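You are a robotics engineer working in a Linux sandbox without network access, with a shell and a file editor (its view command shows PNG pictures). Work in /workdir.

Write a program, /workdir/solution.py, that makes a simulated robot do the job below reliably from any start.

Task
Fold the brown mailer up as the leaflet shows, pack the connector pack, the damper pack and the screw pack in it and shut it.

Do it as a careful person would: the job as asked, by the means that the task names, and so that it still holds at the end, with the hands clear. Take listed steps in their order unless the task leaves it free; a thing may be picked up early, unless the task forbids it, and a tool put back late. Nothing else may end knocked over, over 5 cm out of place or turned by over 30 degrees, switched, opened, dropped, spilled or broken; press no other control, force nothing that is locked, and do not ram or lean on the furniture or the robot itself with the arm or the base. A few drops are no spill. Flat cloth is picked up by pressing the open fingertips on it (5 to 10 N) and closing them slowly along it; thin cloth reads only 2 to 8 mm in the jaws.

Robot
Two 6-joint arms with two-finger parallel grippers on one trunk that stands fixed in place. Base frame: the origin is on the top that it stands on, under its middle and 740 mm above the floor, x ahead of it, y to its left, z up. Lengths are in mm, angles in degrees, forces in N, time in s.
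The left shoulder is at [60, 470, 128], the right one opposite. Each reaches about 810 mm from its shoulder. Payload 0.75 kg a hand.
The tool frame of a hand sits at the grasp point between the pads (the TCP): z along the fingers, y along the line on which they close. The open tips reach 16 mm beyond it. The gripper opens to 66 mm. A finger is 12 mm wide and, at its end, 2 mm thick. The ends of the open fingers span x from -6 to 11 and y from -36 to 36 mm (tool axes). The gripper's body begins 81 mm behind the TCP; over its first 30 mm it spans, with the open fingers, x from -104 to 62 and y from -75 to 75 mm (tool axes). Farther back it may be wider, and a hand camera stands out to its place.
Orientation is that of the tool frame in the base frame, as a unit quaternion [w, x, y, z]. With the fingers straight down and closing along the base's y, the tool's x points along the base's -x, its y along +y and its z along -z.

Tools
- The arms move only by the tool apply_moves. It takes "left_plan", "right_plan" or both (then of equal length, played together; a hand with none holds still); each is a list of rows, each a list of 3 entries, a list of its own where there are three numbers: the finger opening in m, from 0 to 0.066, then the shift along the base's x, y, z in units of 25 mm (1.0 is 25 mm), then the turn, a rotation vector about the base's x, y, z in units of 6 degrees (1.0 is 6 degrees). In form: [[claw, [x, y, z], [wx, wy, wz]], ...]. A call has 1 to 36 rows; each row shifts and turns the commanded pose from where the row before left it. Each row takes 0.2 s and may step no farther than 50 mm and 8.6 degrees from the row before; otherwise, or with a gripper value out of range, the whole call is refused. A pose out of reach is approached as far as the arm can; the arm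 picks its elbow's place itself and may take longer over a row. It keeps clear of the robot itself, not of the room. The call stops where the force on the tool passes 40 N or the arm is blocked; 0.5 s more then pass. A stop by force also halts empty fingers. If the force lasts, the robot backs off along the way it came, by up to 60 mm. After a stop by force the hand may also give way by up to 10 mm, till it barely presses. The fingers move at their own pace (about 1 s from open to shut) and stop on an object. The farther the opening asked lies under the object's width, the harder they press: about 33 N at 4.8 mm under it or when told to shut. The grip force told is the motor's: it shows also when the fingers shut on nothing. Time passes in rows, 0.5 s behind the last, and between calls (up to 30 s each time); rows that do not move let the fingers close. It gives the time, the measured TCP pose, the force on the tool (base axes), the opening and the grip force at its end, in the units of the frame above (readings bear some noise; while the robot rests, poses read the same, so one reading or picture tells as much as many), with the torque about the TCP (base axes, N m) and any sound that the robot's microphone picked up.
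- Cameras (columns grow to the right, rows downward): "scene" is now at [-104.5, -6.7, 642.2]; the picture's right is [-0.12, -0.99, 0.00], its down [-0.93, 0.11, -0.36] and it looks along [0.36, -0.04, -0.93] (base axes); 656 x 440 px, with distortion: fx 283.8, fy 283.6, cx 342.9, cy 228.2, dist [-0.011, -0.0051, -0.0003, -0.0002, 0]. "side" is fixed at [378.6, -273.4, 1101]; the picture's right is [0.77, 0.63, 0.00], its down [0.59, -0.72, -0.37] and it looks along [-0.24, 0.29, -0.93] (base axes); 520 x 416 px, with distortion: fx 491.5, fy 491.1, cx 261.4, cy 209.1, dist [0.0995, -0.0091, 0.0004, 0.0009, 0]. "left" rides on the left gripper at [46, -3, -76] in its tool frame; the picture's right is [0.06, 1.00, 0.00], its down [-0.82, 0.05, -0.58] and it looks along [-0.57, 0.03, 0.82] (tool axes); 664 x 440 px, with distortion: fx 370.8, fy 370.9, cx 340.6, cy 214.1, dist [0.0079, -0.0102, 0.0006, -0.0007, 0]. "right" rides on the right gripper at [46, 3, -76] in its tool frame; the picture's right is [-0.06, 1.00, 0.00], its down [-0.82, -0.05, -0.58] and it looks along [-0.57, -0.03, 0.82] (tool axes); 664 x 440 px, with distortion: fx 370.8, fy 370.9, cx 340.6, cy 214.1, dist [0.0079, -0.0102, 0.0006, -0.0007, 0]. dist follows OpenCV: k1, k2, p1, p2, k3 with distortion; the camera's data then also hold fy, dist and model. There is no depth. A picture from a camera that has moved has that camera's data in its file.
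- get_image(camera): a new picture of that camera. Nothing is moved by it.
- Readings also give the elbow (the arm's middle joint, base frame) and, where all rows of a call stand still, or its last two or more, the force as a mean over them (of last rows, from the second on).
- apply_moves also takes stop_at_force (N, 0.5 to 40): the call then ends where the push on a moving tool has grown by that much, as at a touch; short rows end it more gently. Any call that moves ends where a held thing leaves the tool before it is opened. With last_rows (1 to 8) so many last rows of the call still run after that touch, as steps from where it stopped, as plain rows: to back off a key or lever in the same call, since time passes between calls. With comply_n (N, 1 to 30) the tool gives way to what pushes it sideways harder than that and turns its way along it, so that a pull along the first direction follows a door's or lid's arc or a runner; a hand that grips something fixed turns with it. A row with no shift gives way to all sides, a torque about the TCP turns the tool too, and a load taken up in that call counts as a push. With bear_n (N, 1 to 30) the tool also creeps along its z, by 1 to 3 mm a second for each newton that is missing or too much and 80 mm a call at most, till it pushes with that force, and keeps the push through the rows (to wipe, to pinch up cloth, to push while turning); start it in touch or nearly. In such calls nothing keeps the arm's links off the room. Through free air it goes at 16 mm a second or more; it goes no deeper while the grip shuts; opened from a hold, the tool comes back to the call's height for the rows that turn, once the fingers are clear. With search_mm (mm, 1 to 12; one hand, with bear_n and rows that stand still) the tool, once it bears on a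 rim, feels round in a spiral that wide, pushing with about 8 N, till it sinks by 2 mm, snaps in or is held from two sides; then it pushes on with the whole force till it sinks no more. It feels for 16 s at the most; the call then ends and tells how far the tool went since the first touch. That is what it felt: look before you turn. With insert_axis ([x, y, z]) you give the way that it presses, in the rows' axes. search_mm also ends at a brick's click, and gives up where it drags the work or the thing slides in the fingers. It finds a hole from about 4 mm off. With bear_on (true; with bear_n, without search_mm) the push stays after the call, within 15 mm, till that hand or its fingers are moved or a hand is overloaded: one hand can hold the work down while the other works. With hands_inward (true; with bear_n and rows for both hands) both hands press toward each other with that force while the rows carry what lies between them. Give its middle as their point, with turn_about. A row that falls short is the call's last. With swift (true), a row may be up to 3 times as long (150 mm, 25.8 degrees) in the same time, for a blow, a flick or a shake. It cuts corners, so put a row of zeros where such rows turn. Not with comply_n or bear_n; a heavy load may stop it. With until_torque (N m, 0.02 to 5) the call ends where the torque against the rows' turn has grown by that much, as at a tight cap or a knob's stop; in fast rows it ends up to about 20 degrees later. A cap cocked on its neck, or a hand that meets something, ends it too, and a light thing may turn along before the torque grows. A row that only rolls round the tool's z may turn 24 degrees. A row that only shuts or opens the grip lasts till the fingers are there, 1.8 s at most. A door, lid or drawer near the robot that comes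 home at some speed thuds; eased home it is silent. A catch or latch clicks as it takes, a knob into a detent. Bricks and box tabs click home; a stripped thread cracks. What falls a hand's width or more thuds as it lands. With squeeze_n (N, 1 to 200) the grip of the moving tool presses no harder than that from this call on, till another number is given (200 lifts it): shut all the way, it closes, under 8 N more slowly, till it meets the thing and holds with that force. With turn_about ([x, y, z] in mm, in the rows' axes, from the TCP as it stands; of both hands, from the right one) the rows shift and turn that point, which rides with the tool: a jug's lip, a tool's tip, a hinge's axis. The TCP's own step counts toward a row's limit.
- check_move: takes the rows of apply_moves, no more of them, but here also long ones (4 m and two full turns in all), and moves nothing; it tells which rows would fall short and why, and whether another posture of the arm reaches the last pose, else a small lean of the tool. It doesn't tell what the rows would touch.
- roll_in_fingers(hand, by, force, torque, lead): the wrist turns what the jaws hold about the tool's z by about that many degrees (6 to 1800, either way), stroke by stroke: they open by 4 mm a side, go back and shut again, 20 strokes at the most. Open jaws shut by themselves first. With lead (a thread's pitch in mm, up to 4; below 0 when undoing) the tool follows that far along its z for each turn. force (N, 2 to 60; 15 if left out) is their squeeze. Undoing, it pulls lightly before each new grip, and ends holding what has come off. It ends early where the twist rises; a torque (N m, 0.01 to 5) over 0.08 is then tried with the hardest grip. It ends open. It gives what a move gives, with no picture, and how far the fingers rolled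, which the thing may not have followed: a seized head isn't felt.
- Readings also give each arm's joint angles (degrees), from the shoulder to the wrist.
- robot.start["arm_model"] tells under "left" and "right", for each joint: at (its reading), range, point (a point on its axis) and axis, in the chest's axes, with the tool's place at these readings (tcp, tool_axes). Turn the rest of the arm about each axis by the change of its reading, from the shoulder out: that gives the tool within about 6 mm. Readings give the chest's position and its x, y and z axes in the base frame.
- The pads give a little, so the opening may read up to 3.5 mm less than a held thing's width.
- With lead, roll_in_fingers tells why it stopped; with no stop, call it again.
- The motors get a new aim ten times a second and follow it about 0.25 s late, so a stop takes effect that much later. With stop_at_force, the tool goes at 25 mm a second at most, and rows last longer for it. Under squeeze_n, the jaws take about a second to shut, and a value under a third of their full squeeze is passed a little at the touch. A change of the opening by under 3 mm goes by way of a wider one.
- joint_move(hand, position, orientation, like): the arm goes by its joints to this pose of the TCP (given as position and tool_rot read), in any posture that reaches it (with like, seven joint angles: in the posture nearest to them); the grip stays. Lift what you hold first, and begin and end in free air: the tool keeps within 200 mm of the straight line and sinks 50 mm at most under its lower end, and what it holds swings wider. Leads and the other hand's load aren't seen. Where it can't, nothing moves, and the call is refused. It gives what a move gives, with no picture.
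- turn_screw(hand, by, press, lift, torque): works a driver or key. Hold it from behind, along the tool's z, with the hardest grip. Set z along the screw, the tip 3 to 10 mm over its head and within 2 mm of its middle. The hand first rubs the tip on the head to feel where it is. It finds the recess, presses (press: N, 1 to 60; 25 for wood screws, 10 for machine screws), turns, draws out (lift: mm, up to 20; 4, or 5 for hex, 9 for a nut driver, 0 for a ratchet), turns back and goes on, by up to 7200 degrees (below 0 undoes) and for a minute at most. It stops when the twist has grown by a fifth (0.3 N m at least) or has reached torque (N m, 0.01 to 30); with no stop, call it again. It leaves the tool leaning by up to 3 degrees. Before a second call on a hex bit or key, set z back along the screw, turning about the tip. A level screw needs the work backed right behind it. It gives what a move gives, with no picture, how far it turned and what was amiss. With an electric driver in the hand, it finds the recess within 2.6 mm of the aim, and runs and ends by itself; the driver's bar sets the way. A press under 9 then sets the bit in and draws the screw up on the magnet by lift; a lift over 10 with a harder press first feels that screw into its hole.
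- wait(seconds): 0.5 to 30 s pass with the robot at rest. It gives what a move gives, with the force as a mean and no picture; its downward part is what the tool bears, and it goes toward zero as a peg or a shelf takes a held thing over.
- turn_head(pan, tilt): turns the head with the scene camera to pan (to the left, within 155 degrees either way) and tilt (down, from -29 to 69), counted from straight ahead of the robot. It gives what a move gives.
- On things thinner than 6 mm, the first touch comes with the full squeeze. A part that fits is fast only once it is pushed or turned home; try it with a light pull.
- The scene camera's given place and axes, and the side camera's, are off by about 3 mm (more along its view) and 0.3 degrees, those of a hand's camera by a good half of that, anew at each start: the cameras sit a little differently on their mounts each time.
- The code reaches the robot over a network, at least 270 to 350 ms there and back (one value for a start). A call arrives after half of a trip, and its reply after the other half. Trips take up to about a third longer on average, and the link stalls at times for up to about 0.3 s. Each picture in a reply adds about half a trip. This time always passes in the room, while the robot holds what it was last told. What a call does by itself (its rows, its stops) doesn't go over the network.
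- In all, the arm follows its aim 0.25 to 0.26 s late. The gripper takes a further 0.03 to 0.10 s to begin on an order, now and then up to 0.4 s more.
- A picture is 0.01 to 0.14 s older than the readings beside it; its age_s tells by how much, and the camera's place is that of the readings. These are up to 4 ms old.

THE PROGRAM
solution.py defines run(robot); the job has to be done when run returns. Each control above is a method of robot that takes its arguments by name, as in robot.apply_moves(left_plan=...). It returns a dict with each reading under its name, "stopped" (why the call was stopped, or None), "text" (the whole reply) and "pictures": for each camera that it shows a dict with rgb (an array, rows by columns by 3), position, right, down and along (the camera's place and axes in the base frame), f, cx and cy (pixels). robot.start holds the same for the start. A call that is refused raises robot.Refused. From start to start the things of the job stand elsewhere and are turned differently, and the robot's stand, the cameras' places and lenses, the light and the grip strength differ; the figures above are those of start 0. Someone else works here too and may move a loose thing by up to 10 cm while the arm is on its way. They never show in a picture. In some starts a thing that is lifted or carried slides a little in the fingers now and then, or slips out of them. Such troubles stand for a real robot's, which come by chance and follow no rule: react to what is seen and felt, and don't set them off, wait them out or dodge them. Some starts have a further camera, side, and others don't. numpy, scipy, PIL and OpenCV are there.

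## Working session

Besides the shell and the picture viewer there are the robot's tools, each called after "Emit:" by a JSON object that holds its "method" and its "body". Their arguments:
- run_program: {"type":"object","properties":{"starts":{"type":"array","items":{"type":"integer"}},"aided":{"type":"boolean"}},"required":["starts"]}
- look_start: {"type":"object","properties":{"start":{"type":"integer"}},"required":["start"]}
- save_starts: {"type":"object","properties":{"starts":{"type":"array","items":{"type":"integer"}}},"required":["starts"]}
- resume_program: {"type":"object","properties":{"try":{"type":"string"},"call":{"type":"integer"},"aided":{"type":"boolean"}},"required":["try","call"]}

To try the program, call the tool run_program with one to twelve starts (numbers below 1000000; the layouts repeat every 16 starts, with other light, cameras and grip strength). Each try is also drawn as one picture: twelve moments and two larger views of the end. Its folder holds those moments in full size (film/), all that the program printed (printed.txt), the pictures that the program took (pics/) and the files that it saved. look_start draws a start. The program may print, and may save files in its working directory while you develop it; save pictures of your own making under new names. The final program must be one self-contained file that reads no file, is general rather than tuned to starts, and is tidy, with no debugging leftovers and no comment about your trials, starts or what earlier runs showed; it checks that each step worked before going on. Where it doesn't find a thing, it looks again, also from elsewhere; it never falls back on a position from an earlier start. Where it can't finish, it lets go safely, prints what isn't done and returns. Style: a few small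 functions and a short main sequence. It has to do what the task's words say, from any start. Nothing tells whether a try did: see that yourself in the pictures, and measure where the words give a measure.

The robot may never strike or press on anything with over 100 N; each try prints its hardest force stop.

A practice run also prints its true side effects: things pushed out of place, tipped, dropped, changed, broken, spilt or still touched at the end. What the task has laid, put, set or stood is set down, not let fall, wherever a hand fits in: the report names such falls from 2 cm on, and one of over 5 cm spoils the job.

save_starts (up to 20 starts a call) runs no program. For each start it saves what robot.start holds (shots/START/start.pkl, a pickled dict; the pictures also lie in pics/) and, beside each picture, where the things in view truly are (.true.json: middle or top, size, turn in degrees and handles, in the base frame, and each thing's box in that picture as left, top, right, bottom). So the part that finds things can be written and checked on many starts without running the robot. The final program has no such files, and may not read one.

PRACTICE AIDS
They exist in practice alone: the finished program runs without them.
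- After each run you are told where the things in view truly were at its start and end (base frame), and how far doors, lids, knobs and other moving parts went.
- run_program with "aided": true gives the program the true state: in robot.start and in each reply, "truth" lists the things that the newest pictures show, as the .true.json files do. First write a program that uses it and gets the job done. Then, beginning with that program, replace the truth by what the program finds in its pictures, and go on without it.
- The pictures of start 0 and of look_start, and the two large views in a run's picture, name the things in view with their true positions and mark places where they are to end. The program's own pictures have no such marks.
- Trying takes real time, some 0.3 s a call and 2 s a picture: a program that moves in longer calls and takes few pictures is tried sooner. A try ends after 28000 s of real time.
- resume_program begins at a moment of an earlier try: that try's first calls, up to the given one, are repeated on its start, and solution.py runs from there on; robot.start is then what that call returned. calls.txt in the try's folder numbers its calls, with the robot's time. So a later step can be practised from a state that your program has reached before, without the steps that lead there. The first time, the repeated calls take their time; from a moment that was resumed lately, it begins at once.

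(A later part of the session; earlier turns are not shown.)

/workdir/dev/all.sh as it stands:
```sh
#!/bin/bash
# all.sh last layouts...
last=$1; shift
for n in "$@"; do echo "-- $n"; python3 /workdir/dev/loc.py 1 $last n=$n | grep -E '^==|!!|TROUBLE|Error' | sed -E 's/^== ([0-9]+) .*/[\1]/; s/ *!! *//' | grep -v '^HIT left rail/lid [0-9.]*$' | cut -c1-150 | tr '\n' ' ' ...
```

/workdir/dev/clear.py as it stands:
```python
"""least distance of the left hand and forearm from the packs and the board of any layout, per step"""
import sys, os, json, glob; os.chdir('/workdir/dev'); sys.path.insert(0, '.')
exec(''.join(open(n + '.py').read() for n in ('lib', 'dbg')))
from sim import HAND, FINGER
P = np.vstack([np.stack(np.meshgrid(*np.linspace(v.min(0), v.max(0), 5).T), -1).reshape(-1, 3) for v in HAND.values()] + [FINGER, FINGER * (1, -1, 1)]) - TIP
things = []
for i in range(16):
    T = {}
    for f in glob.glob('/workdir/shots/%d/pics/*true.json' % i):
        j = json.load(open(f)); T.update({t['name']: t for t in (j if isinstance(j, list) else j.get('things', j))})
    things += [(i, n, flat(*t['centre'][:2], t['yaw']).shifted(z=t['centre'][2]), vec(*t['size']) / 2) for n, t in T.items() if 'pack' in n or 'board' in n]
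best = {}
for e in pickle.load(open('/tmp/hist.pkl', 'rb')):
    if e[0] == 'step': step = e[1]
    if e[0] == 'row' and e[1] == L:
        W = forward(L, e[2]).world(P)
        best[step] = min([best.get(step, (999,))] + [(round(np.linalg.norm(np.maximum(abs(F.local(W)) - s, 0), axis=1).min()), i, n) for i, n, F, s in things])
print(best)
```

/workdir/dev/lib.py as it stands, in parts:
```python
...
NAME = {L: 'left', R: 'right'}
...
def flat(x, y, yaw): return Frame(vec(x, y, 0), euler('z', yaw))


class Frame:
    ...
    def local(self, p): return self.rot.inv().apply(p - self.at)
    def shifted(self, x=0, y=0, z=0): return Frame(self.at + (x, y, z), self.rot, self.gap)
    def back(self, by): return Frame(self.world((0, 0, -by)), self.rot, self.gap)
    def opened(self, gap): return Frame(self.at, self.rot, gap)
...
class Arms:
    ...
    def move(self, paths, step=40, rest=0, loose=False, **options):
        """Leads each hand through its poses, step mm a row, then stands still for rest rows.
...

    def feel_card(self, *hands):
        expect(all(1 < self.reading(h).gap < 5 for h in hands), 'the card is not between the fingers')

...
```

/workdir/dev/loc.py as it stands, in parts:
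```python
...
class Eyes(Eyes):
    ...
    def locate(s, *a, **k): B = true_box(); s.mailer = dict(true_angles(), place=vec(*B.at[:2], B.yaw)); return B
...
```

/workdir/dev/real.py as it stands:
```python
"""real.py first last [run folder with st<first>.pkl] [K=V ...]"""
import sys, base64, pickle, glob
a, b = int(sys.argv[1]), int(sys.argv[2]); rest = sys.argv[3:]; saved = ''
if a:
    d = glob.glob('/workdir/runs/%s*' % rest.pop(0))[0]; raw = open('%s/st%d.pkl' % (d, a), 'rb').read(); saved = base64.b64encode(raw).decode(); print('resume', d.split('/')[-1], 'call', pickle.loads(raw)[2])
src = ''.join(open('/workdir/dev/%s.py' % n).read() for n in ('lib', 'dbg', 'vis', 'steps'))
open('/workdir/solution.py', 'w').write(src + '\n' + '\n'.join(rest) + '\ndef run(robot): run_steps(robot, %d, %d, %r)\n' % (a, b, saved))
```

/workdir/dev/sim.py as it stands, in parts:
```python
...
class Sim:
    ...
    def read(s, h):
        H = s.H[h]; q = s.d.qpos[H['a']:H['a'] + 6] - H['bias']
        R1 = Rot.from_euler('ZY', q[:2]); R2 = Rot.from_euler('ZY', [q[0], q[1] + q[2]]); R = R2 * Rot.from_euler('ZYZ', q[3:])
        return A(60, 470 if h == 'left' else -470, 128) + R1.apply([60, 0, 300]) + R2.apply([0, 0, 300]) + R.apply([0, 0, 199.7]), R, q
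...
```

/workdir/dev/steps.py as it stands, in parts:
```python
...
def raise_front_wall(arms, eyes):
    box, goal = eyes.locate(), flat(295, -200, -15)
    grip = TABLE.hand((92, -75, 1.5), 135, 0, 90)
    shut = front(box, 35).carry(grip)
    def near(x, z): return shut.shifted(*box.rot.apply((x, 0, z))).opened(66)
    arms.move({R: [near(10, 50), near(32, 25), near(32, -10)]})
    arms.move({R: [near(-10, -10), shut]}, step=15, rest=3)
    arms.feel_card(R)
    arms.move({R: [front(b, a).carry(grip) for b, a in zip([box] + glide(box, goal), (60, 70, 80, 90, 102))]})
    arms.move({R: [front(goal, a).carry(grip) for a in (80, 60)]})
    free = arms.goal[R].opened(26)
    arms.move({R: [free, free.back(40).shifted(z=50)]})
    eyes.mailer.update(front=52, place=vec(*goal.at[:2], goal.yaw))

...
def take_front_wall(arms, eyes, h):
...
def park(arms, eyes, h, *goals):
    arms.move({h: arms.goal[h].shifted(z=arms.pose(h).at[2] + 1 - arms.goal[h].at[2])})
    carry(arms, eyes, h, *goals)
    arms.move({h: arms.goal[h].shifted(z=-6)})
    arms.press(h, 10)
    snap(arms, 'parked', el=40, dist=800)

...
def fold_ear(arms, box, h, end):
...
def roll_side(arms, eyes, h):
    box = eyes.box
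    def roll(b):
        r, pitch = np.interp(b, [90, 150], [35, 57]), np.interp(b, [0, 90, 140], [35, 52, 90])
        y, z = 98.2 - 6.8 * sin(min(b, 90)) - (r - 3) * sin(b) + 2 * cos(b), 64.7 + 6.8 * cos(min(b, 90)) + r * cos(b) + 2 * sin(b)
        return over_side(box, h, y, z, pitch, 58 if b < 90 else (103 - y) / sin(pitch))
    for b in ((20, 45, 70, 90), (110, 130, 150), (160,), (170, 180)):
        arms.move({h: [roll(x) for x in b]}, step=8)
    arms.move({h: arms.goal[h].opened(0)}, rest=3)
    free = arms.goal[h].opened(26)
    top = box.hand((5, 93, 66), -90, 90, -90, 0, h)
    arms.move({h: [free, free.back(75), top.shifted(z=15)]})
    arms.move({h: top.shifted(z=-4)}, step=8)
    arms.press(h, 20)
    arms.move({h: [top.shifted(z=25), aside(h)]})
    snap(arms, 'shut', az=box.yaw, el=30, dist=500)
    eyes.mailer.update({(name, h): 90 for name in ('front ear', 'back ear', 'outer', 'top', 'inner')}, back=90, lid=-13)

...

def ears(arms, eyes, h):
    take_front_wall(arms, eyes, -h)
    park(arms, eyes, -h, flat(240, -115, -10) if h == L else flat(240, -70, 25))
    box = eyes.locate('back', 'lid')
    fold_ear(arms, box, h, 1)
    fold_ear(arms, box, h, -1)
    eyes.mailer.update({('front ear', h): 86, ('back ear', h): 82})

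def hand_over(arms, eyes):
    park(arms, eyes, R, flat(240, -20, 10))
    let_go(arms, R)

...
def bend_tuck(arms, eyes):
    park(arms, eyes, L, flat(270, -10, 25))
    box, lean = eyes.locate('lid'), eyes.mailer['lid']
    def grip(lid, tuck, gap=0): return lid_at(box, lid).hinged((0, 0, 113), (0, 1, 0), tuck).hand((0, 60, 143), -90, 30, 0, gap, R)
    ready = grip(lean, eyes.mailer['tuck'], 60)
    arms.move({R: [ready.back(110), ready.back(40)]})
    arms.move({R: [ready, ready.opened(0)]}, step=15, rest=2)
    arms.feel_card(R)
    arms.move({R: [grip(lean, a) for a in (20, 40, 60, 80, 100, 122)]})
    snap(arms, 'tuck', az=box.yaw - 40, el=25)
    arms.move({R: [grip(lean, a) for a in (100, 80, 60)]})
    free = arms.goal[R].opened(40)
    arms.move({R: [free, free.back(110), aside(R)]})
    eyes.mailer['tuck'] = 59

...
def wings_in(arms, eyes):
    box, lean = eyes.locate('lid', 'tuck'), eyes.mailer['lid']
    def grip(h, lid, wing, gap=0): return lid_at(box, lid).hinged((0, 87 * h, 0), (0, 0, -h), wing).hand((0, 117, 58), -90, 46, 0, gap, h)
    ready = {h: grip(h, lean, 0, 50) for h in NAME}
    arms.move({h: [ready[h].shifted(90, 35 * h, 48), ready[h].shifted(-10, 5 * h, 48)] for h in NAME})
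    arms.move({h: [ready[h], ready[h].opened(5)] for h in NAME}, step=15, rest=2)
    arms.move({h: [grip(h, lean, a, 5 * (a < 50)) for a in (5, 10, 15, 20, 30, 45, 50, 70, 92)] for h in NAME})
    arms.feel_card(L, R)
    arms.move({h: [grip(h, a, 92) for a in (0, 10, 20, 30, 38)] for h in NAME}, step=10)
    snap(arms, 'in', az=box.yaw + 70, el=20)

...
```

```bash
cd /workdir/dev; python3 - <<'EOF'
s = open('steps.py').read()
a = s.index('def ears('); b = s.index('def hand_over')
s = s[:a] + '''def ears(arms, eyes, h):
    take_front_wall(arms, eyes, -h)
    for ear, end, y in (('front ear', 1, -70), ('back ear', -1, -70 - 45 * h)):
        park(arms, eyes, -h, flat(240, y, -25 * h))
        fold_ear(arms, eyes.locate('back', 'lid'), h, end)
        eyes.mailer[ear, h] = 84

''' + s[b:]
open('steps.py', 'w').write(s)
s = open('clear.py').read()
s = s.replace("F.local(W)", "F.local(W + (45 * (i == 15 and step in (3, 5)), 0, 0))")
open('clear.py', 'w').write(s)
EOF
./all.sh 18 10 > /tmp/all1.txt 2>&1 & sleep 1; ./all.sh 18 1 > /tmp/all2.txt 2>&1; wait; cat /tmp/all1.txt /tmp/all2.txt; python3 clear.py
```

```text
-- 10
[1] [2] [3] HIT right rail/lid 2.3 HIT right rail/lid 3.3 HIT right rail/lid 2.7 HIT right rail/lid 1.6, left lump/tuck flap 0.2 HIT left lump/tuck flap 0.1 [4] [5] [6] [7] sound: a click [8] [9] HIT right cam/left lid wing 0.4 HIT right cam/left lid wing 0.5 [10] [11] sound: a click [12] [13] [14] [15] [16] [17] joints {1: array([-93.8, -29. , 137.1,  31.4,  32.2, -17.5])} [18] == end Lbe=90 Lfe=90 Liw=90 Llw=88 Low=90 Lwt=90 Rbe=90 Rfe=90 Riw=90 Rlw=88 Row=90 Rwt=90 bw=92 fw=83 lid=91 tf=86 box=120,-1,1/2/0 
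-- 1
/workdir/dev/sim.py:150: RuntimeWarning: invalid value encountered in arccos
  T.append(dict(name='brown mailer' if n == 'base' else n, centre=list(np.round(b.xpos * 1000).tolist()), yaw=round(np.degrees(np.arctan2(R[1, 0], R[0, 0]))) + 90. * (n == 'base'), tilt=round(np.degrees(np.arccos(min(1, R[2, 2]))))))
Traceback (most recent call last):
  File "/workdir/dev/loc.py", line 18, in <module>
    print('==', i, getattr(STEPS[i], '__name__', ''), state(True)); HIST.append(('step', i)); STEPS[i](arms, eyes); pickle.dump(arms, open('/tmp/st%d.pkl' % (i + 1), 'wb'))
                                                                                              ~~~~~~~~^^^^^^^^^^^^
  File "<string>", line 767, in <lambda>
  File "<string>", line 668, in ears
  File "<string>", line 617, in fold_ear
  File "<string>", line 147, in move
  File "/workdir/dev/sim.py", line 188, in apply_moves
    s.run(.5); r = s.reply(stopped, note); s.run(.16); return r
                   ~~~~~~~^^^^^^^^^^^^^^^
  File "/workdir/dev/sim.py", line 153, in reply
    r = dict(clock=s.d.time, stopped=stopped, truth=s.truth(), pictures={})
                                                    ~~~~~~~^^
  File "/workdir/dev/sim.py", line 150, in truth
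    T.append(dict(name='brown mailer' if n == 'base' else n, centre=list(np.round(b.xpos * 1000).tolist()), yaw=round(np.degrees(np.arctan2(R[1, 0], R[0, 0]))) + 90. * (n == 'base'), tilt=round(np.degrees(np.arccos(min(1, R[2, 2]))))))
                                                                                                                                                                                            ~~~~~^^^^^^^^^^^^^^^^^^^^^^^^^^^^^^^^^^^^^^^^
ValueError: cannot convert float NaN to integer
[1] [2] [3] HIT right rail/lid 3.7 HIT right rail/lid 3.1 HIT right rail/lid 2.6 HIT right rail/lid 1.6, left lump/tuck flap 0.5 HIT left lump/tuck flap 0.2 [4] 
{1: (134, 15, 'damper pack'), 3: (35, 15, 'parts board'), 4: (22, 10, 'damper pack'), 5: (89, 15, 'parts board'), 6: (47, 10, 'parts board'), 7: (122, 10, 'damper pack'), 9: (87, 10, 'parts board'), 10: (101, 10, 'damper pack'), 12: (81, 10, 'parts board'), 13: (89, 10, 'parts board'), 14: (0, 3, 'connector pack'), 15: (0, 4, 'damper pack'), 16: (0, 2, 'connector pack'), 17: (77, 10, 'damper pack'), 18: (77, 10, 'damper pack')}
```

```bash
cd /workdir/dev; python3 real.py 0 18 "SNAP=None"
```

```text
(no output)
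```

Emit:
{"method": "run_program", "body": {"starts": [0,1,2,10,14,15], "aided": true}}

```text
start 0: the program ran to its end; ended at 200 s after 89 calls; force stops 0; side effects: spares box front is still touched; spares box back is still touched; picture: runs/034_start0/film.png
truly, at the start (base frame, mm): brown mailer middle [172.0, -87.0, 2.0], turned 66.0 degrees; connector pack middle [107.0, 291.0, 28.0], turned 103.0 degrees; brown mailer inside top [169.0, -85.0, 3.0], turned 66.0 degrees; damper pack middle [183.0, 309.0, 23.0], turned 108.0 degrees; screw pack middle [30.0, 272.0, 22.0], turned 98.0 degrees; parts board middle [104.0, 290.0, 6.0], turned 104.0 degrees; brown mailer left front ear middle [204.0, -234.0, 2.0], turned to -0.0 degrees (shut 90.0, open 0.0); brown mailer left inner wall middle [91.0, -268.0, 2.0], turned to 0.0 degrees (shut 90.0, open 0.0); brown mailer left wall top middle [105.0, -237.0, 2.0], turned to 0.0 degrees (shut 90.0, open 0.0); brown mailer front wall middle [255.0, -124.0, 2.0], turned to 0.0 degrees (shut 90.0, open 0.0); brown mailer left outer wall middle [119.0, -205.0, 2.0], turned to -0.0 degrees (shut 90.0, open 0.0)
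truly, at the end (base frame, mm): brown mailer middle [85.0, -74.0, 2.0], turned 47.0 degrees; connector pack middle [107.0, 291.0, 28.0], turned 103.0 degrees; brown mailer inside top [82.0, -71.0, 3.0], turned 47.0 degrees; damper pack middle [183.0, 309.0, 23.0], turned 108.0 degrees; screw pack middle [30.0, 272.0, 22.0], turned 98.0 degrees; brown mailer right outer wall middle [152.0, -2.0, 33.0], turned to 89.6 degrees (shut 90.0, open 0.0); brown mailer right inner wall middle [147.0, -7.0, 35.0], turned to 100.2 degrees (shut 90.0, open 0.0); brown mailer right front ear middle [175.0, -27.0, 33.0], turned to 89.5 degrees (shut 90.0, open 0.0); brown mailer right wall top middle [150.0, -4.0, 65.0], turned to 79.1 degrees (shut 90.0, open 0.0); brown mailer right back ear middle [125.0, 19.0, 33.0], turned to 89.5 degrees (shut 90.0, open 0.0); brown mailer front wall middle [129.0, -115.0, 33.0], turned to 87.4 degrees (shut 90.0, open 0.0); brown mailer left front ear middle [47.0, -204.0, 32.0], turned to -0.5 degrees (shut 90.0, open 0.0); brown mailer left outer wall middle [-4.0, -169.0, 2.0], turned to 0.2 degrees (shut 90.0, open 0.0); brown mailer back wall middle [41.0, -33.0, 33.0], turned to 87.2 degrees (shut 90.0, open 0.0); brown mailer right lid wing middle [104.0, 59.0, 121.0], turned to 0.2 degrees (shut 90.0, open 0.0); brown mailer left wall top middle [-27.0, -195.0, 2.0], turned to -0.0 degrees (shut 90.0, open 0.0)
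truly, parts that move: brown mailer left front ear turns from 90 (shut) to 0 (open) degrees: -0 at the start, -0.6 to -0 on the way, -0.5 at the end; brown mailer left inner wall turns from 90 (shut) to 0 (open) degrees: 0 at the start, 0 to 0 on the way, -0 at the end; brown mailer left wall top turns from 90 (shut) to 0 (open) degrees: 0 at the start, 0 to 0 on the way, -0 at the end; brown mailer front wall turns from 90 (shut) to 0 (open) degrees: 0 at the start, 0 to 100.3 on the way, 87.4 at the end; brown mailer left outer wall turns from 90 (shut) to 0 (open) degrees: -0 at the start, -0 to 1.5 on the way, 0.2 at the end; brown mailer right inner wall turns from 90 (shut) to 0 (open) degrees: 0 at the start, 0 to 100.2 on the way, 100.2 at the end; brown mailer right wall top turns from 90 (shut) to 0 (open) degrees: 0 at the start, 0 to 99.2 on the way, 79.1 at the end; brown mailer right outer wall turns from 90 (shut) to 0 (open) degrees: -0 at the start, -0.4 to 90.3 on the way, 89.6 at the end

start 1: the program ran to its end; ended at 67 s after 37 calls; force stops 0; side effects: spares box front is still touched; picture: runs/034_start1/film.png
truly, at the start (base frame, mm): brown mailer middle [180.0, -43.0, 2.0], turned 66.0 degrees; connector pack middle [141.0, 334.0, 28.0], turned 86.0 degrees; brown mailer inside top [177.0, -41.0, 3.0], turned 66.0 degrees; damper pack middle [220.0, 330.0, 23.0], turned 91.0 degrees; screw pack middle [62.0, 338.0, 22.0], turned 81.0 degrees; parts board middle [138.0, 334.0, 6.0], turned 87.0 degrees; brown mailer right inner wall middle [262.0, 139.0, 2.0], turned to 0.0 degrees (shut 90.0, open 0.0); brown mailer right wall top middle [248.0, 107.0, 2.0], turned to 0.0 degrees (shut 90.0, open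 0.0); brown mailer left front ear middle [212.0, -190.0, 2.0], turned to -0.0 degrees (shut 90.0, open 0.0); brown mailer right outer wall middle [233.0, 76.0, 2.0], turned to -0.0 degrees (shut 90.0, open 0.0); brown mailer right back ear middle [149.0, 104.0, 2.0], turned to 0.0 degrees (shut 90.0, open 0.0); brown mailer right lid wing middle [61.0, 132.0, 2.0], turned to 0.0 degrees (shut 90.0, open 0.0); brown mailer left inner wall middle [98.0, -225.0, 2.0], turned to 0.0 degrees (shut 90.0, open 0.0); brown mailer right front ear middle [311.0, 31.0, 2.0], turned to -0.0 degrees (shut 90.0, open 0.0); brown mailer left wall top middle [113.0, -193.0, 2.0], turned to 0.0 degrees (shut 90.0, open 0.0)
truly, at the end (base frame, mm): brown mailer middle [304.0, -132.0, 5.0], turned 61.0 degrees; connector pack middle [141.0, 334.0, 28.0], turned 86.0 degrees; brown mailer inside top [300.0, -130.0, 7.0], turned 61.0 degrees; damper pack middle [220.0, 330.0, 23.0], turned 91.0 degrees; screw pack middle [62.0, 338.0, 22.0], turned 81.0 degrees; brown mailer left front ear middle [320.0, -280.0, 20.0], turned to 0.0 degrees (shut 90.0, open 0.0); brown mailer front wall middle [381.0, -175.0, 21.0], turned to 18.4 degrees (shut 90.0, open 0.0); brown mailer left outer wall middle [240.0, -245.0, 5.0], turned to 0.1 degrees (shut 90.0, open 0.0); brown mailer left wall top middle [223.0, -276.0, 6.0], turned to 0.0 degrees (shut 90.0, open 0.0); brown mailer left inner wall middle [207.0, -306.0, 6.0], turned to 0.0 degrees (shut 90.0, open 0.0); brown mailer left back ear middle [167.0, -194.0, 2.0], turned to 0.3 degrees (shut 90.0, open 0.0); brown mailer right front ear middle [439.0, -69.0, 20.0], turned to 0.0 degrees (shut 90.0, open 0.0); brown mailer back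 wall middle [225.0, -88.0, 2.0], turned to 3.5 degrees (shut 90.0, open 0.0); brown mailer right outer wall middle [368.0, -19.0, 5.0], turned to 0.0 degrees (shut 90.0, open 0.0); parts board middle [138.0, 334.0, 6.0], turned 87.0 degrees; brown mailer right wall top middle [385.0, 12.0, 5.0], turned to 0.0 degrees (shut 90.0, open 0.0)
truly, parts that move: brown mailer right inner wall turns from 90 (shut) to 0 (open) degrees: 0 at the start, 0 to 0 on the way, 0 at the end; brown mailer right wall top turns from 90 (shut) to 0 (open) degrees: 0 at the start, 0 to 0 on the way, 0 at the end; brown mailer left front ear turns from 90 (shut) to 0 (open) degrees: -0 at the start, -0 to -0 on the way, 0 at the end; brown mailer right outer wall turns from 90 (shut) to 0 (open) degrees: -0 at the start, -0 to -0 on the way, 0 at the end; brown mailer right back ear turns from 90 (shut) to 0 (open) degrees: 0 at the start, 0 to 0 on the way, 0 at the end; brown mailer right lid wing turns from 90 (shut) to 0 (open) degrees: 0 at the start, 0 to 0 on the way, 0 at the end; brown mailer left inner wall turns from 90 (shut) to 0 (open) degrees: 0 at the start, 0 to 0 on the way, 0 at the end; brown mailer right front ear turns from 90 (shut) to 0 (open) degrees: -0 at the start, -0 to -0 on the way, 0 at the end

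start 2: the program ran to its end; ended at 53 s after 30 calls; force stops 0; side effects: spares box front is still touched; picture: runs/034_start2/film.png
truly, at the start (base frame, mm): brown mailer middle [168.0, -78.0, 2.0], turned 118.0 degrees; connector pack middle [116.0, 256.0, 28.0], turned 106.0 degrees; brown mailer inside top [164.0, -80.0, 3.0], turned 118.0 degrees; damper pack middle [191.0, 279.0, 23.0], turned 111.0 degrees; screw pack middle [40.0, 232.0, 22.0], turned 101.0 degrees; brown mailer left inner wall middle [262.0, -254.0, 2.0], turned to 0.0 degrees (shut 90.0, open 0.0); brown mailer left wall top middle [245.0, -224.0, 2.0], turned to 0.0 degrees (shut 90.0, open 0.0); brown mailer left outer wall middle [229.0, -193.0, 2.0], turned to -0.0 degrees (shut 90.0, open 0.0); brown mailer left front ear middle [304.0, -143.0, 2.0], turned to -0.0 degrees (shut 90.0, open 0.0); brown mailer left back ear middle [146.0, -227.0, 2.0], turned to 0.0 degrees (shut 90.0, open 0.0); parts board middle [113.0, 255.0, 6.0], turned 107.0 degrees; brown mailer left lid wing middle [61.0, -260.0, 2.0], turned to 0.0 degrees (shut 90.0, open 0.0)
truly, at the end (base frame, mm): brown mailer middle [263.0, -155.0, 6.0], turned 110.0 degrees; connector pack middle [116.0, 256.0, 28.0], turned 106.0 degrees; brown mailer inside top [259.0, -157.0, 7.0], turned 110.0 degrees; damper pack middle [191.0, 279.0, 23.0], turned 111.0 degrees; screw pack middle [40.0, 232.0, 22.0], turned 101.0 degrees; brown mailer left front ear middle [386.0, -241.0, 22.0], turned to 0.0 degrees (shut 90.0, open 0.0); brown mailer front wall middle [346.0, -126.0, 22.0], turned to 18.0 degrees (shut 90.0, open 0.0); brown mailer left outer wall middle [307.0,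 -278.0, 6.0], turned to 0.1 degrees (shut 90.0, open 0.0); brown mailer left wall top middle [318.0, -311.0, 6.0], turned to -0.0 degrees (shut 90.0, open 0.0); brown mailer left inner wall middle [330.0, -343.0, 6.0], turned to -0.0 degrees (shut 90.0, open 0.0); brown mailer left back ear middle [220.0, -299.0, 2.0], turned to 0.0 degrees (shut 90.0, open 0.0); brown mailer right front ear middle [305.0, -12.0, 22.0], turned to 0.0 degrees (shut 90.0, open 0.0); brown mailer back wall middle [178.0, -185.0, 2.0], turned to 4.0 degrees (shut 90.0, open 0.0); brown mailer right outer wall middle [220.0, -33.0, 6.0], turned to -0.0 degrees (shut 90.0, open 0.0); parts board middle [113.0, 255.0, 6.0], turned 107.0 degrees; brown mailer right wall top middle [208.0, 0.0, 6.0], turned to 0.0 degrees (shut 90.0, open 0.0)
truly, parts that move: brown mailer left inner wall turns from 90 (shut) to 0 (open) degrees: 0 at the start, 0 to 0 on the way, -0 at the end; brown mailer left wall top turns from 90 (shut) to 0 (open) degrees: 0 at the start, 0 to 0 on the way, -0 at the end; brown mailer left outer wall turns from 90 (shut) to 0 (open) degrees: -0 at the start, -0 to 0.1 on the way, 0.1 at the end; brown mailer left front ear turns from 90 (shut) to 0 (open) degrees: -0 at the start, -0 to -0 on the way, 0 at the end; brown mailer left back ear turns from 90 (shut) to 0 (open) degrees: 0 at the start, 0 to 0 on the way, 0 at the end; brown mailer left lid wing turns from 90 (shut) to 0 (open) degrees: 0 at the start, 0 to 0.1 on the way, 0.1 at the end; brown mailer right front ear turns from 90 (shut) to 0 (open) degrees: -0 at the start, -0 to -0 on the way, 0 at the end; brown mailer front wall turns from 90 (shut) to 0 (open) degrees: 0 at the start, 0 to 18 on the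 way, 18 at the end

start 10: the program ran to its end; ended at 193 s after 87 calls; force stops 0; side effects: spares box front is still touched; spares box back is still touched; spares box right side is still touched; spares box right inner is still touched; picture: runs/034_start10/film.png
truly, at the start (base frame, mm): brown mailer middle [165.0, -93.0, 2.0], turned 55.0 degrees; connector pack middle [158.0, 262.0, 28.0], turned 86.0 degrees; brown mailer inside top [162.0, -91.0, 3.0], turned 55.0 degrees; damper pack middle [236.0, 257.0, 23.0], turned 91.0 degrees; screw pack middle [79.0, 267.0, 22.0], turned 81.0 degrees; parts board middle [155.0, 262.0, 6.0], turned 87.0 degrees; brown mailer left front ear middle [169.0, -244.0, 2.0], turned to -0.0 degrees (shut 90.0, open 0.0); brown mailer front wall middle [239.0, -145.0, 2.0], turned to 0.0 degrees (shut 90.0, open 0.0); brown mailer right inner wall middle [279.0, 70.0, 2.0], turned to 0.0 degrees (shut 90.0, open 0.0)
truly, at the end (base frame, mm): brown mailer middle [85.0, -75.0, 2.0], turned 48.0 degrees; connector pack middle [158.0, 262.0, 28.0], turned 86.0 degrees; brown mailer inside top [82.0, -72.0, 3.0], turned 48.0 degrees; damper pack middle [236.0, 257.0, 23.0], turned 91.0 degrees; screw pack middle [79.0, 267.0, 22.0], turned 81.0 degrees; brown mailer right inner wall middle [138.0, -16.0, 35.0], turned to 57.5 degrees (shut 90.0, open 0.0); brown mailer right outer wall middle [151.0, -2.0, 33.0], turned to 90.1 degrees (shut 90.0, open 0.0); brown mailer right front ear middle [173.0, -26.0, 33.0], turned to 89.7 degrees (shut 90.0, open 0.0); brown mailer right wall top middle [148.0, -4.0, 64.0], turned to 98.5 degrees (shut 90.0, open 0.0); brown mailer right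 back ear middle [122.0, 19.0, 34.0], turned to 89.7 degrees (shut 90.0, open 0.0); brown mailer front wall middle [129.0, -115.0, 33.0], turned to 88.6 degrees (shut 90.0, open 0.0); brown mailer left front ear middle [49.0, -205.0, 32.0], turned to -0.7 degrees (shut 90.0, open 0.0); brown mailer left outer wall middle [-2.0, -171.0, 2.0], turned to 0.4 degrees (shut 90.0, open 0.0); brown mailer back wall middle [39.0, -34.0, 33.0], turned to 86.1 degrees (shut 90.0, open 0.0); brown mailer left wall top middle [-25.0, -197.0, 2.0], turned to -0.0 degrees (shut 90.0, open 0.0); brown mailer right lid wing middle [99.0, 61.0, 120.0], turned to 0.5 degrees (shut 90.0, open 0.0)
truly, parts that move: brown mailer left front ear turns from 90 (shut) to 0 (open) degrees: -0 at the start, -0.8 to -0 on the way, -0.7 at the end; brown mailer front wall turns from 90 (shut) to 0 (open) degrees: 0 at the start, 0 to 100.2 on the way, 88.6 at the end; brown mailer right inner wall turns from 90 (shut) to 0 (open) degrees: 0 at the start, 0 to 57.5 on the way, 57.5 at the end; brown mailer right front ear turns from 90 (shut) to 0 (open) degrees: -0 at the start, -0.8 to 166.9 on the way, 89.7 at the end; brown mailer left outer wall turns from 90 (shut) to 0 (open) degrees: -0 at the start, -0.1 to 1.2 on the way, 0.4 at the end; brown mailer right wall top turns from 90 (shut) to 0 (open) degrees: 0 at the start, 0 to 98.9 on the way, 98.5 at the end; brown mailer left wall top turns from 90 (shut) to 0 (open) degrees: 0 at the start, 0 to 0 on the way, -0 at the end; brown mailer right back ear turns from 90 (shut) to 0 (open) degrees: 0 at the start, -2.4 to 145.5 on the way, 89.7 at the end

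start 14: the program ran to its end; ended at 62 s after 36 calls; force stops 0; side effects: spares box front is still touched; picture: runs/034_start14/film.png
truly, at the start (base frame, mm): brown mailer middle [169.0, -53.0, 2.0], turned 109.0 degrees; connector pack middle [124.0, 289.0, 28.0], turned 119.0 degrees; brown mailer inside top [165.0, -54.0, 3.0], turned 109.0 degrees; damper pack middle [192.0, 328.0, 23.0], turned 124.0 degrees; screw pack middle [55.0, 249.0, 22.0], turned 114.0 degrees; brown mailer front wall middle [254.0, -23.0, 2.0], turned to 0.0 degrees (shut 90.0, open 0.0); brown mailer right front ear middle [212.0, 91.0, 2.0], turned to -0.0 degrees (shut 90.0, open 0.0); brown mailer left front ear middle [293.0, -138.0, 2.0], turned to -0.0 degrees (shut 90.0, open 0.0); brown mailer right outer wall middle [125.0, 69.0, 2.0], turned to -0.0 degrees (shut 90.0, open 0.0); brown mailer right wall top middle [114.0, 102.0, 2.0], turned to 0.0 degrees (shut 90.0, open 0.0); brown mailer left outer wall middle [212.0, -176.0, 2.0], turned to -0.0 degrees (shut 90.0, open 0.0); brown mailer right inner wall middle [102.0, 135.0, 2.0], turned to 0.0 degrees (shut 90.0, open 0.0); brown mailer back wall middle [83.0, -83.0, 2.0], turned to -0.0 degrees (shut 90.0, open 0.0); brown mailer left wall top middle [223.0, -209.0, 2.0], turned to 0.0 degrees (shut 90.0, open 0.0); brown mailer right back ear middle [44.0, 31.0, 2.0], turned to 0.0 degrees (shut 90.0, open 0.0); brown mailer left inner wall middle [235.0, -241.0, 2.0], turned to 0.0 degrees (shut 90.0, open 0.0)
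truly, at the end (base frame, mm): brown mailer middle [276.0, -167.0, 5.0], turned 99.0 degrees; connector pack middle [124.0, 289.0, 28.0], turned 119.0 degrees; brown mailer inside top [272.0, -168.0, 7.0], turned 99.0 degrees; damper pack middle [192.0, 328.0, 23.0], turned 124.0 degrees; screw pack middle [55.0, 249.0, 22.0], turned 114.0 degrees; brown mailer left front ear middle [381.0, -272.0, 21.0], turned to 0.0 degrees (shut 90.0, open 0.0); brown mailer front wall middle [363.0, -153.0, 21.0], turned to 19.1 degrees (shut 90.0, open 0.0); brown mailer left outer wall middle [297.0, -295.0, 5.0], turned to 0.1 degrees (shut 90.0, open 0.0); brown mailer left wall top middle [303.0, -330.0, 5.0], turned to -0.0 degrees (shut 90.0, open 0.0); brown mailer left inner wall middle [308.0, -363.0, 5.0], turned to -0.0 degrees (shut 90.0, open 0.0); brown mailer left back ear middle [208.0, -301.0, 2.0], turned to 0.3 degrees (shut 90.0, open 0.0); brown mailer right front ear middle [342.0, -33.0, 21.0], turned to 0.0 degrees (shut 90.0, open 0.0); brown mailer back wall middle [187.0, -182.0, 2.0], turned to 3.5 degrees (shut 90.0, open 0.0); brown mailer right outer wall middle [255.0, -39.0, 5.0], turned to 0.0 degrees (shut 90.0, open 0.0); parts board middle [121.0, 287.0, 6.0], turned 120.0 degrees; brown mailer right wall top middle [250.0, -4.0, 5.0], turned to 0.0 degrees (shut 90.0, open 0.0)
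truly, parts that move: brown mailer front wall turns from 90 (shut) to 0 (open) degrees: 0 at the start, 0 to 19.1 on the way, 19.1 at the end; brown mailer right front ear turns from 90 (shut) to 0 (open) degrees: -0 at the start, -0 to -0 on the way, 0 at the end; brown mailer left front ear turns from 90 (shut) to 0 (open) degrees: -0 at the start, -0 to -0 on the way, 0 at the end; brown mailer right outer wall turns from 90 (shut) to 0 (open) degrees: -0 at the start, -0 to -0 on the way, 0 at the end; brown mailer right wall top turns from 90 (shut) to 0 (open) degrees: 0 at the start, 0 to 0 on the way, 0 at the end; brown mailer left outer wall turns from 90 (shut) to 0 (open) degrees: -0 at the start, -0 to 0.1 on the way, 0.1 at the end; brown mailer right inner wall turns from 90 (shut) to 0 (open) degrees: 0 at the start, 0 to 0 on the way, 0 at the end; brown mailer back wall turns from 90 (shut) to 0 (open) degrees: -0 at the start, -0 to 3.5 on the way, 3.5 at the end

start 15: the program ran to its end; ended at 67 s after 37 calls; force stops 0; side effects: spares box front is still touched; spares box does not stay where it was left; picture: runs/034_start15/film.png
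truly, at the start (base frame, mm): brown mailer middle [198.0, -43.0, 2.0], turned 118.0 degrees; connector pack middle [207.0, 286.0, 28.0], turned 98.0 degrees; brown mailer inside top [195.0, -45.0, 3.0], turned 118.0 degrees; damper pack middle [285.0, 298.0, 23.0], turned 103.0 degrees; screw pack middle [129.0, 273.0, 22.0], turned 93.0 degrees; brown mailer left inner wall middle [291.0, -220.0, 2.0], turned to 0.0 degrees (shut 90.0, open 0.0); brown mailer left wall top middle [275.0, -189.0, 2.0], turned to 0.0 degrees (shut 90.0, open 0.0); parts board middle [204.0, 285.0, 6.0], turned 99.0 degrees; brown mailer left outer wall middle [259.0, -158.0, 2.0], turned to -0.0 degrees (shut 90.0, open 0.0); brown mailer left back ear middle [176.0, -192.0, 2.0], turned to 0.0 degrees (shut 90.0, open 0.0); brown mailer left front ear middle [334.0, -109.0, 2.0], turned to -0.0 degrees (shut 90.0, open 0.0); brown mailer left lid wing middle [90.0, -225.0, 2.0], turned to 0.0 degrees (shut 90.0, open 0.0)
truly, at the end (base frame, mm): brown mailer middle [329.0, -171.0, 7.0], turned 105.0 degrees; connector pack middle [207.0, 286.0, 28.0], turned 98.0 degrees; brown mailer inside top [325.0, -172.0, 8.0], turned 105.0 degrees; damper pack middle [285.0, 298.0, 23.0], turned 103.0 degrees; screw pack middle [129.0, 273.0, 22.0], turned 93.0 degrees; brown mailer left front ear middle [444.0, -265.0, 24.0], turned to 0.0 degrees (shut 90.0, open 0.0); brown mailer front wall middle [414.0, -148.0, 24.0], turned to 18.0 degrees (shut 90.0, open 0.0); brown mailer left outer wall middle [363.0, -297.0, 7.0], turned to -0.1 degrees (shut 90.0, open 0.0); brown mailer left wall top middle [372.0, -330.0, 7.0], turned to -0.0 degrees (shut 90.0, open 0.0); brown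 mailer left inner wall middle [381.0, -363.0, 7.0], turned to -0.0 degrees (shut 90.0, open 0.0); brown mailer left back ear middle [275.0, -311.0, 2.0], turned to 0.1 degrees (shut 90.0, open 0.0); parts board middle [204.0, 285.0, 6.0], turned 99.0 degrees; brown mailer right front ear middle [381.0, -32.0, 24.0], turned to 0.0 degrees (shut 90.0, open 0.0); brown mailer back wall middle [242.0, -195.0, 2.0], turned to 4.6 degrees (shut 90.0, open 0.0); brown mailer right outer wall middle [295.0, -46.0, 7.0], turned to -0.2 degrees (shut 90.0, open 0.0); brown mailer right wall top middle [286.0, -12.0, 7.0], turned to 0.0 degrees (shut 90.0, open 0.0)
truly, parts that move: brown mailer left inner wall turns from 90 (shut) to 0 (open) degrees: 0 at the start, 0 to 0 on the way, -0 at the end; brown mailer left wall top turns from 90 (shut) to 0 (open) degrees: 0 at the start, 0 to 0 on the way, -0 at the end; brown mailer left outer wall turns from 90 (shut) to 0 (open) degrees: -0 at the start, -0.1 to 0.1 on the way, -0.1 at the end; brown mailer left back ear turns from 90 (shut) to 0 (open) degrees: 0 at the start, 0 to 0.1 on the way, 0.1 at the end; brown mailer left front ear turns from 90 (shut) to 0 (open) degrees: -0 at the start, -0 to -0 on the way, 0 at the end; brown mailer left lid wing turns from 90 (shut) to 0 (open) degrees: 0 at the start, 0 to 0 on the way, 0 at the end; brown mailer right front ear turns from 90 (shut) to 0 (open) degrees: -0 at the start, -0 to -0 on the way, 0 at the end; brown mailer right inner wall turns from 90 (shut) to 0 (open) degrees: 0 at the start, 0 to 0 on the way, 0 at the end
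```

```bash
cd /workdir/runs; for s in 0 10; do echo "## $s"; grep -E 'see|^3[0-9][0-9] ' 034_start$s/log.txt | cut -c1-150; grep -A5 '^== 2' 034_start$s/log.txt | tail -4;  tail -7 034_start$s/log.txt | cut -c1-200; done; for s in 1 2 14 15; do echo "## $s"; grep -E 'see|^3[0-9][0-9] ' 034_start$s/log.txt | cut -c1-150; tail -4 034_start$s/log.txt | head -3 | cut -c1-200; done
```

```text
## 0
  see 0 [171.6 -88.4 -24.2] err [-0.4 -1.4 -0.2] q 0.92 0.84 0.86 0.76 0.82 0.78 0.81 0.88 0.92 0.86 0.89
338 {1: array([-0.7,  0.5, -0.5,  0.8,  0. , -2.4]), -1: array([ 1.1,  0.5, -0.5, -3.8,  1.2,  2.4])}
  see 1 [ 281.9 -115.6  -23.9] err [-1.1 -1.6  0.1] q 0.92
  see 2 [ 300.2 -132.5  -25. ] err [-1.8 -1.5  0. ] q 0.92
  see 3 [ 300.2 -132.4  -25. ] err [-1.8 -1.4  0. ] q 0.92
  see 4 [ 288.  -203.4  -17.5] err [-1.  -0.4  0.5] fw 41(50) bw 0(-0) lid -2(0) q 0.95
  see 5 [ 291.8 -147.6  -90.2] err [-0.2 -0.6 -0.2] fw 65(66) q 0.93
  see 6 [ 296.2 -150.5  -92.6] err [ 0.2 -3.5 -0.6] fw 68(66) bw 63(65) lid -12(-13) q 0.89
  see 7 [241.2 -70.1 -25.1] err [-0.8 -1.1 -0.1] bw 63(61) lid -16(-13) q 0.94
  see 8 [ 240.2 -113.8  -25.3] err [-0.8 -1.8 -0.3] bw 63(61) lid -18(-13) q 0.94
  see 9 [279.6 -61.3 -24. ] err [-1.4 -2.3 -0. ] bw 67(48) lid -14(-13) q 0.69
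  see 10 [ 82.4 -73.9 -42.5] err [-2.6  1.1  0.5] bw 92(85) lid -19(-12) Low 35(41) q 0.94
58 r(119 -78 11) e(2 -1 1) r0 F(-2 -1 2) g66 | 
61 r(87 -78 21) e(-1 1 0) r1 F(-2 0 0) g2 | fw=29 box=300,-128,3/-25/1
64 r(53 -78 35) e(0 2 1) r1 F(1 2 1) g2 | fw=100 box=297,-195,3/-16/1
67 r(74 -78 30) e(1 0 0) r0 F(-2 0 2) g2 | fw=60 box=298,-198,2/-15/0
194 l(9 79 55) e(2 -1 5) r1 F(-2 1 3) g56 | Liw=13 Low=90 Lwt=69 box=85,-74,2/-43/0
196 l(6 77 20) e(-1 -4 4) r1 F(-3 1 1) g41 | Liw=45 Lwt=99
198 l(7 84 15) e(0 -2 3) r1 F(0 -2 2) g32 | Liw=60
   !! stopped in row 2 (left hand): the held thing left the tool; the commanded pose is now the measured one
200 l(8 91 14) e(1 -3 6) r1 F(2 0 0) g14 | Liw=100 Lwt=79
TROUBLE stopped in row 2 (left hand): the held thing left the tool; the commanded pose is now the measured one
== end call 89 Lbe=90 Lfe=90 Liw=100 Low=90 Lwt=79 bw=87 fw=88 lid=-12 box=85,-74,2/-43/0
## 10
  see 0 [166.3 -91.9 -34.7] err [1.3 1.1 0.3] q 0.90 0.78 0.80 0.75 0.86 0.82 0.81 0.88 0.89 0.85 0.91
340 {1: array([-1.4,  0.6, -0.3,  3.8, -0.9,  1.7]), -1: array([ 1.2,  0.7, -0.7, -2.9, -0.6,  0. ])}
  see 1 [ 290.2 -114.2  -33. ] err [0.2 1.8 0. ] q 0.89
  see 2 [ 311.  -129.1  -33.3] err [0.  1.9 0.7] q 0.91
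  see 3 [ 311.1 -129.2  -33.3] err [0.1 1.8 0.7] q 0.91
  see 4 [ 285.8 -202.1  -17.1] err [ 0.8  2.9 -0.1] fw 48(50) bw 1(-0) lid -2(-0) q 0.94
  see 5 [ 291.2 -146.9  -89.8] err [1.2 3.1 0.2] fw 66(67) q 0.92
  see 6 [ 295.4 -150.8  -91.9] err [1.4 0.2 0.1] fw 69(67) bw 62(65) lid -13(-15) q 0.87
  see 7 [239.8 -70.1 -24.9] err [-0.2  1.9  0.1] bw 64(62) lid -18(-15) q 0.88
  see 8 [ 237.5 -115.6  -25. ] err [0.5 1.4 0. ] bw 62(61) lid -17(-15) q 0.92
  see 9 [282.9 -60.  -24.5] err [-0.1  2.   0.5] bw 54(53) lid -17(-15) q 0.93
  see 10 [ 86.1 -74.1 -41.9] err [1.1 1.9 0.1] bw 89(85) lid -18(-13) Low 40(41) q 0.91
56 r(119 -71 11) e(1 1 1) r0 F(-1 -1 1) g66 | 
59 r(93 -74 19) e(-2 1 -1) r2 F(-2 -1 -1) g2 | fw=30 box=305,-125,2/-34/1
62 r(57 -74 37) e(0 3 4) r1 F(1 2 4) g2 | fw=100 box=293,-196,4/-16/1
64 r(81 -75 32) e(3 1 2) r0 F(-2 1 3) g2 | fw=60 box=293,-199,2/-15/0
== 7 roll_sideleft call 84 Lbe=89 Lfe=89 Liw=2 Low=86 Lwt=3 bw=85 fw=90 lid=-13 box=85,-76,2/-42/0
188 l(13 82 54) e(3 -1 5) r1 F(-2 0 3) g56 | Liw=12 Low=89 Lwt=74 box=85,-75,2/-42/0
191 l(11 81 21) e(1 -3 5) r1 F(-3 2 1) g40 | Liw=46 Lwt=99
   !! stopped in row 1 (left hand): the held thing left the tool; the commanded pose is now the measured one
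192 l(11 86 15) e(1 -3 3) r0 F(-1 1 0) g32 | Liw=58
TROUBLE stopped in row 1 (left hand): the held thing left the tool; the commanded pose is now the measured one
== end call 87 Lbe=90 Lfe=90 Liw=58 Low=90 Lwt=99 bw=86 fw=89 lid=-13 box=85,-75,2/-42/0
## 1
  see 0 [180.2 -45.4 -24.4] err [ 0.2 -2.4 -0.4] q 0.91 0.84 0.81 0.77 0.78 0.76 0.83 0.86 0.75 0.85 0.86
338 {1: array([ 0.5,  0. , -0.1, -2.2, -0.4, -1.6]), -1: array([-0.8, -0.1,  0.7, -0.6,  1.2, -1.5])}
  see 1 [ 285.5 -105.4  -27. ] err [-0.5 -2.4  0. ] q 0.91
  see 2 [ 306.3 -137.   -28.9] err [-0.7 -2.   0.1] q 0.91
  see 3 [ 306.3 -137.1  -29. ] err [-0.7 -2.1  0. ] q 0.91
64 r(121 -77 9) e(2 0 -1) r0 F(-2 -3 2) g66 | 
67 r(89 -78 18) e(-2 0 -2) r1 F(0 0 0) g6 | bw=4 fw=18 box=304,-132,5/-29/4
TROUBLE the card is not between the fingers
## 2
  see 0 [165.4 -78.7  28.2] err [-2.6 -0.7  0.2] q 0.90 0.87 0.85 0.86 0.78 0.82 0.86 0.90 0.84 0.92 0.77
335 {1: array([ 0.3,  0. ,  0.1, -0.5,  1. , -2.2]), -1: array([-0.5, -0.1,  0.2,  1.2,  0.5, -1.6])}
  see 1 [ 261.4 -155.8   20.3] err [-2.6  0.2  0.3] q 0.96
  see 2 [ 261.5 -155.7   20.2] err [-2.5  0.3  0.2] q 0.96
50 r(117 -73 12) e(1 1 1) r0 F(-3 -1 1) g66 | 
53 r(84 -75 19) e(-1 0 -1) r1 F(-3 0 1) g7 | bw=4 fw=18 box=263,-155,6/20/4
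TROUBLE the card is not between the fingers
## 14
  see 0 [171.3 -53.6  19.8] err [ 2.3 -0.6  0.8] q 0.90 0.85 0.79 0.83 0.77 0.84 0.84 0.88 0.80 0.91 0.68
341 {1: array([ 0.8, -0. , -0.5, -2.6, -0.1,  2.1]), -1: array([ 1.4,  0. ,  0. , -2.8, -2. , -1.8])}
  see 1 [ 266.9 -141.4   12.3] err [2.9 0.6 0.3] q 0.96
  see 2 [ 281.9 -167.7   10.4] err [2.9 1.3 0.4] q 0.96
  see 3 [ 281.9 -167.7   10.4] err [2.9 1.3 0.4] q 0.96
59 r(121 -74 13) e(-1 -1 3) r0 F(-4 0 1) g66 | 
62 r(93 -74 19) e(-1 0 -2) r1 F(-3 0 1) g6 | bw=4 fw=19 box=276,-167,5/9/4
TROUBLE the card is not between the fingers
## 15
  see 0 [201.2 -43.   27.5] err [ 3.2 -0.  -0.5] q 0.88 0.84 0.82 0.71 0.80 0.82 0.75 0.85 0.84 0.78 0.67
392 {1: array([-1.5,  0.7, -1. ,  3.7, -0.2,  2.2]), -1: array([-0.4,  0. ,  0.2,  0.5, -0.4, -2.9])}
  see 1 [ 310.6 -139.6   18.5] err [ 1.6  0.4 -0.5] q 0.96
  see 2 [ 330.6 -171.9   15.6] err [ 1.6  1.1 -0.4] q 0.96
  see 3 [ 330.8 -171.8   15.7] err [ 1.8  1.2 -0.3] q 0.95
63 r(122 -75 12) e(2 0 1) r0 F(-7 0 1) g66 | 
66 r(89 -75 22) e(0 0 1) r1 F(-6 1 2) g6 | bw=5 fw=18 box=329,-171,7/15/5
TROUBLE the card is not between the fingers
```

```bash
cd /workdir/dev; python3 - <<'EOF'
def rep(a, b):
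    global s
    assert s.count(a) >= 1, a
    s = s.replace(a, b)
s = open('lib.py').read()
rep('''    def feel_card(self, *hands):
''', '''    def pinch(self, *hands):
        self.move({h: self.goal[h].opened(0) for h in hands}, rest=2)
''')
open('lib.py', 'w').write(s)
s = open('steps.py').read()
rep('feel_card', 'pinch')
rep("[near(-10, -10), shut]}, step=15, rest=3)", "[near(-10, -10), shut]}, step=15)")
rep("arms.move({h: [roll(x) for x in b]}, step=8)", "arms.move({h: [roll(x) for x in b]}, step=8, loose=True)")
rep("arms.move({h: arms.goal[h].opened(0)}, rest=3)", "arms.move({h: arms.goal[h].opened(0)}, rest=3, loose=True)")
rep("arms.move({h: [free, free.back(75), top.shifted(z=15)]})", "arms.move({h: [free, free.back(75), top.shifted(z=15)]}, loose=True)")
rep("(5, 10, 15, 20, 30, 45, 50, 70, 92)] for h in NAME})", "(5, 10, 15, 20, 30, 45, 50, 70, 92)] for h in NAME}, loose=True)")
rep("arms.move({R: [ready, ready.opened(0)]}, step=15, rest=2)", "arms.move({R: ready}, step=15)")
open('steps.py', 'w').write(s)
EOF
./all.sh 18 4; python3 real.py 0 18 "SNAP=None"
```

```text
-- 4
[1] [2] [3] HIT right rail/lid 2.3 HIT right rail/lid 3.3 HIT right rail/lid 1.8 HIT right rail/lid 1.6, left lump/tuck flap 0.5 HIT left lump/tuck flap 0.2 [4] [5] [6] [7] sound: a click [8] [9] HIT right cam/left lid wing 0.4 HIT right cam/left lid wing 0.4 [10] [11] sound: a click [12] [13] [14] [15] [16] [17] joints {1: array([-94.2, -28.7, 137.1,  32.6,  32.3, -18.6])} [18] == end Lbe=90 Lfe=90 Liw=90 Llw=88 Low=90 Lwt=90 Rbe=90 Rfe=90 Riw=90 Rlw=88 Row=90 Rwt=90 bw=92 fw=83 lid=91 tf=86 box=120,-2,1/2/0 
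```

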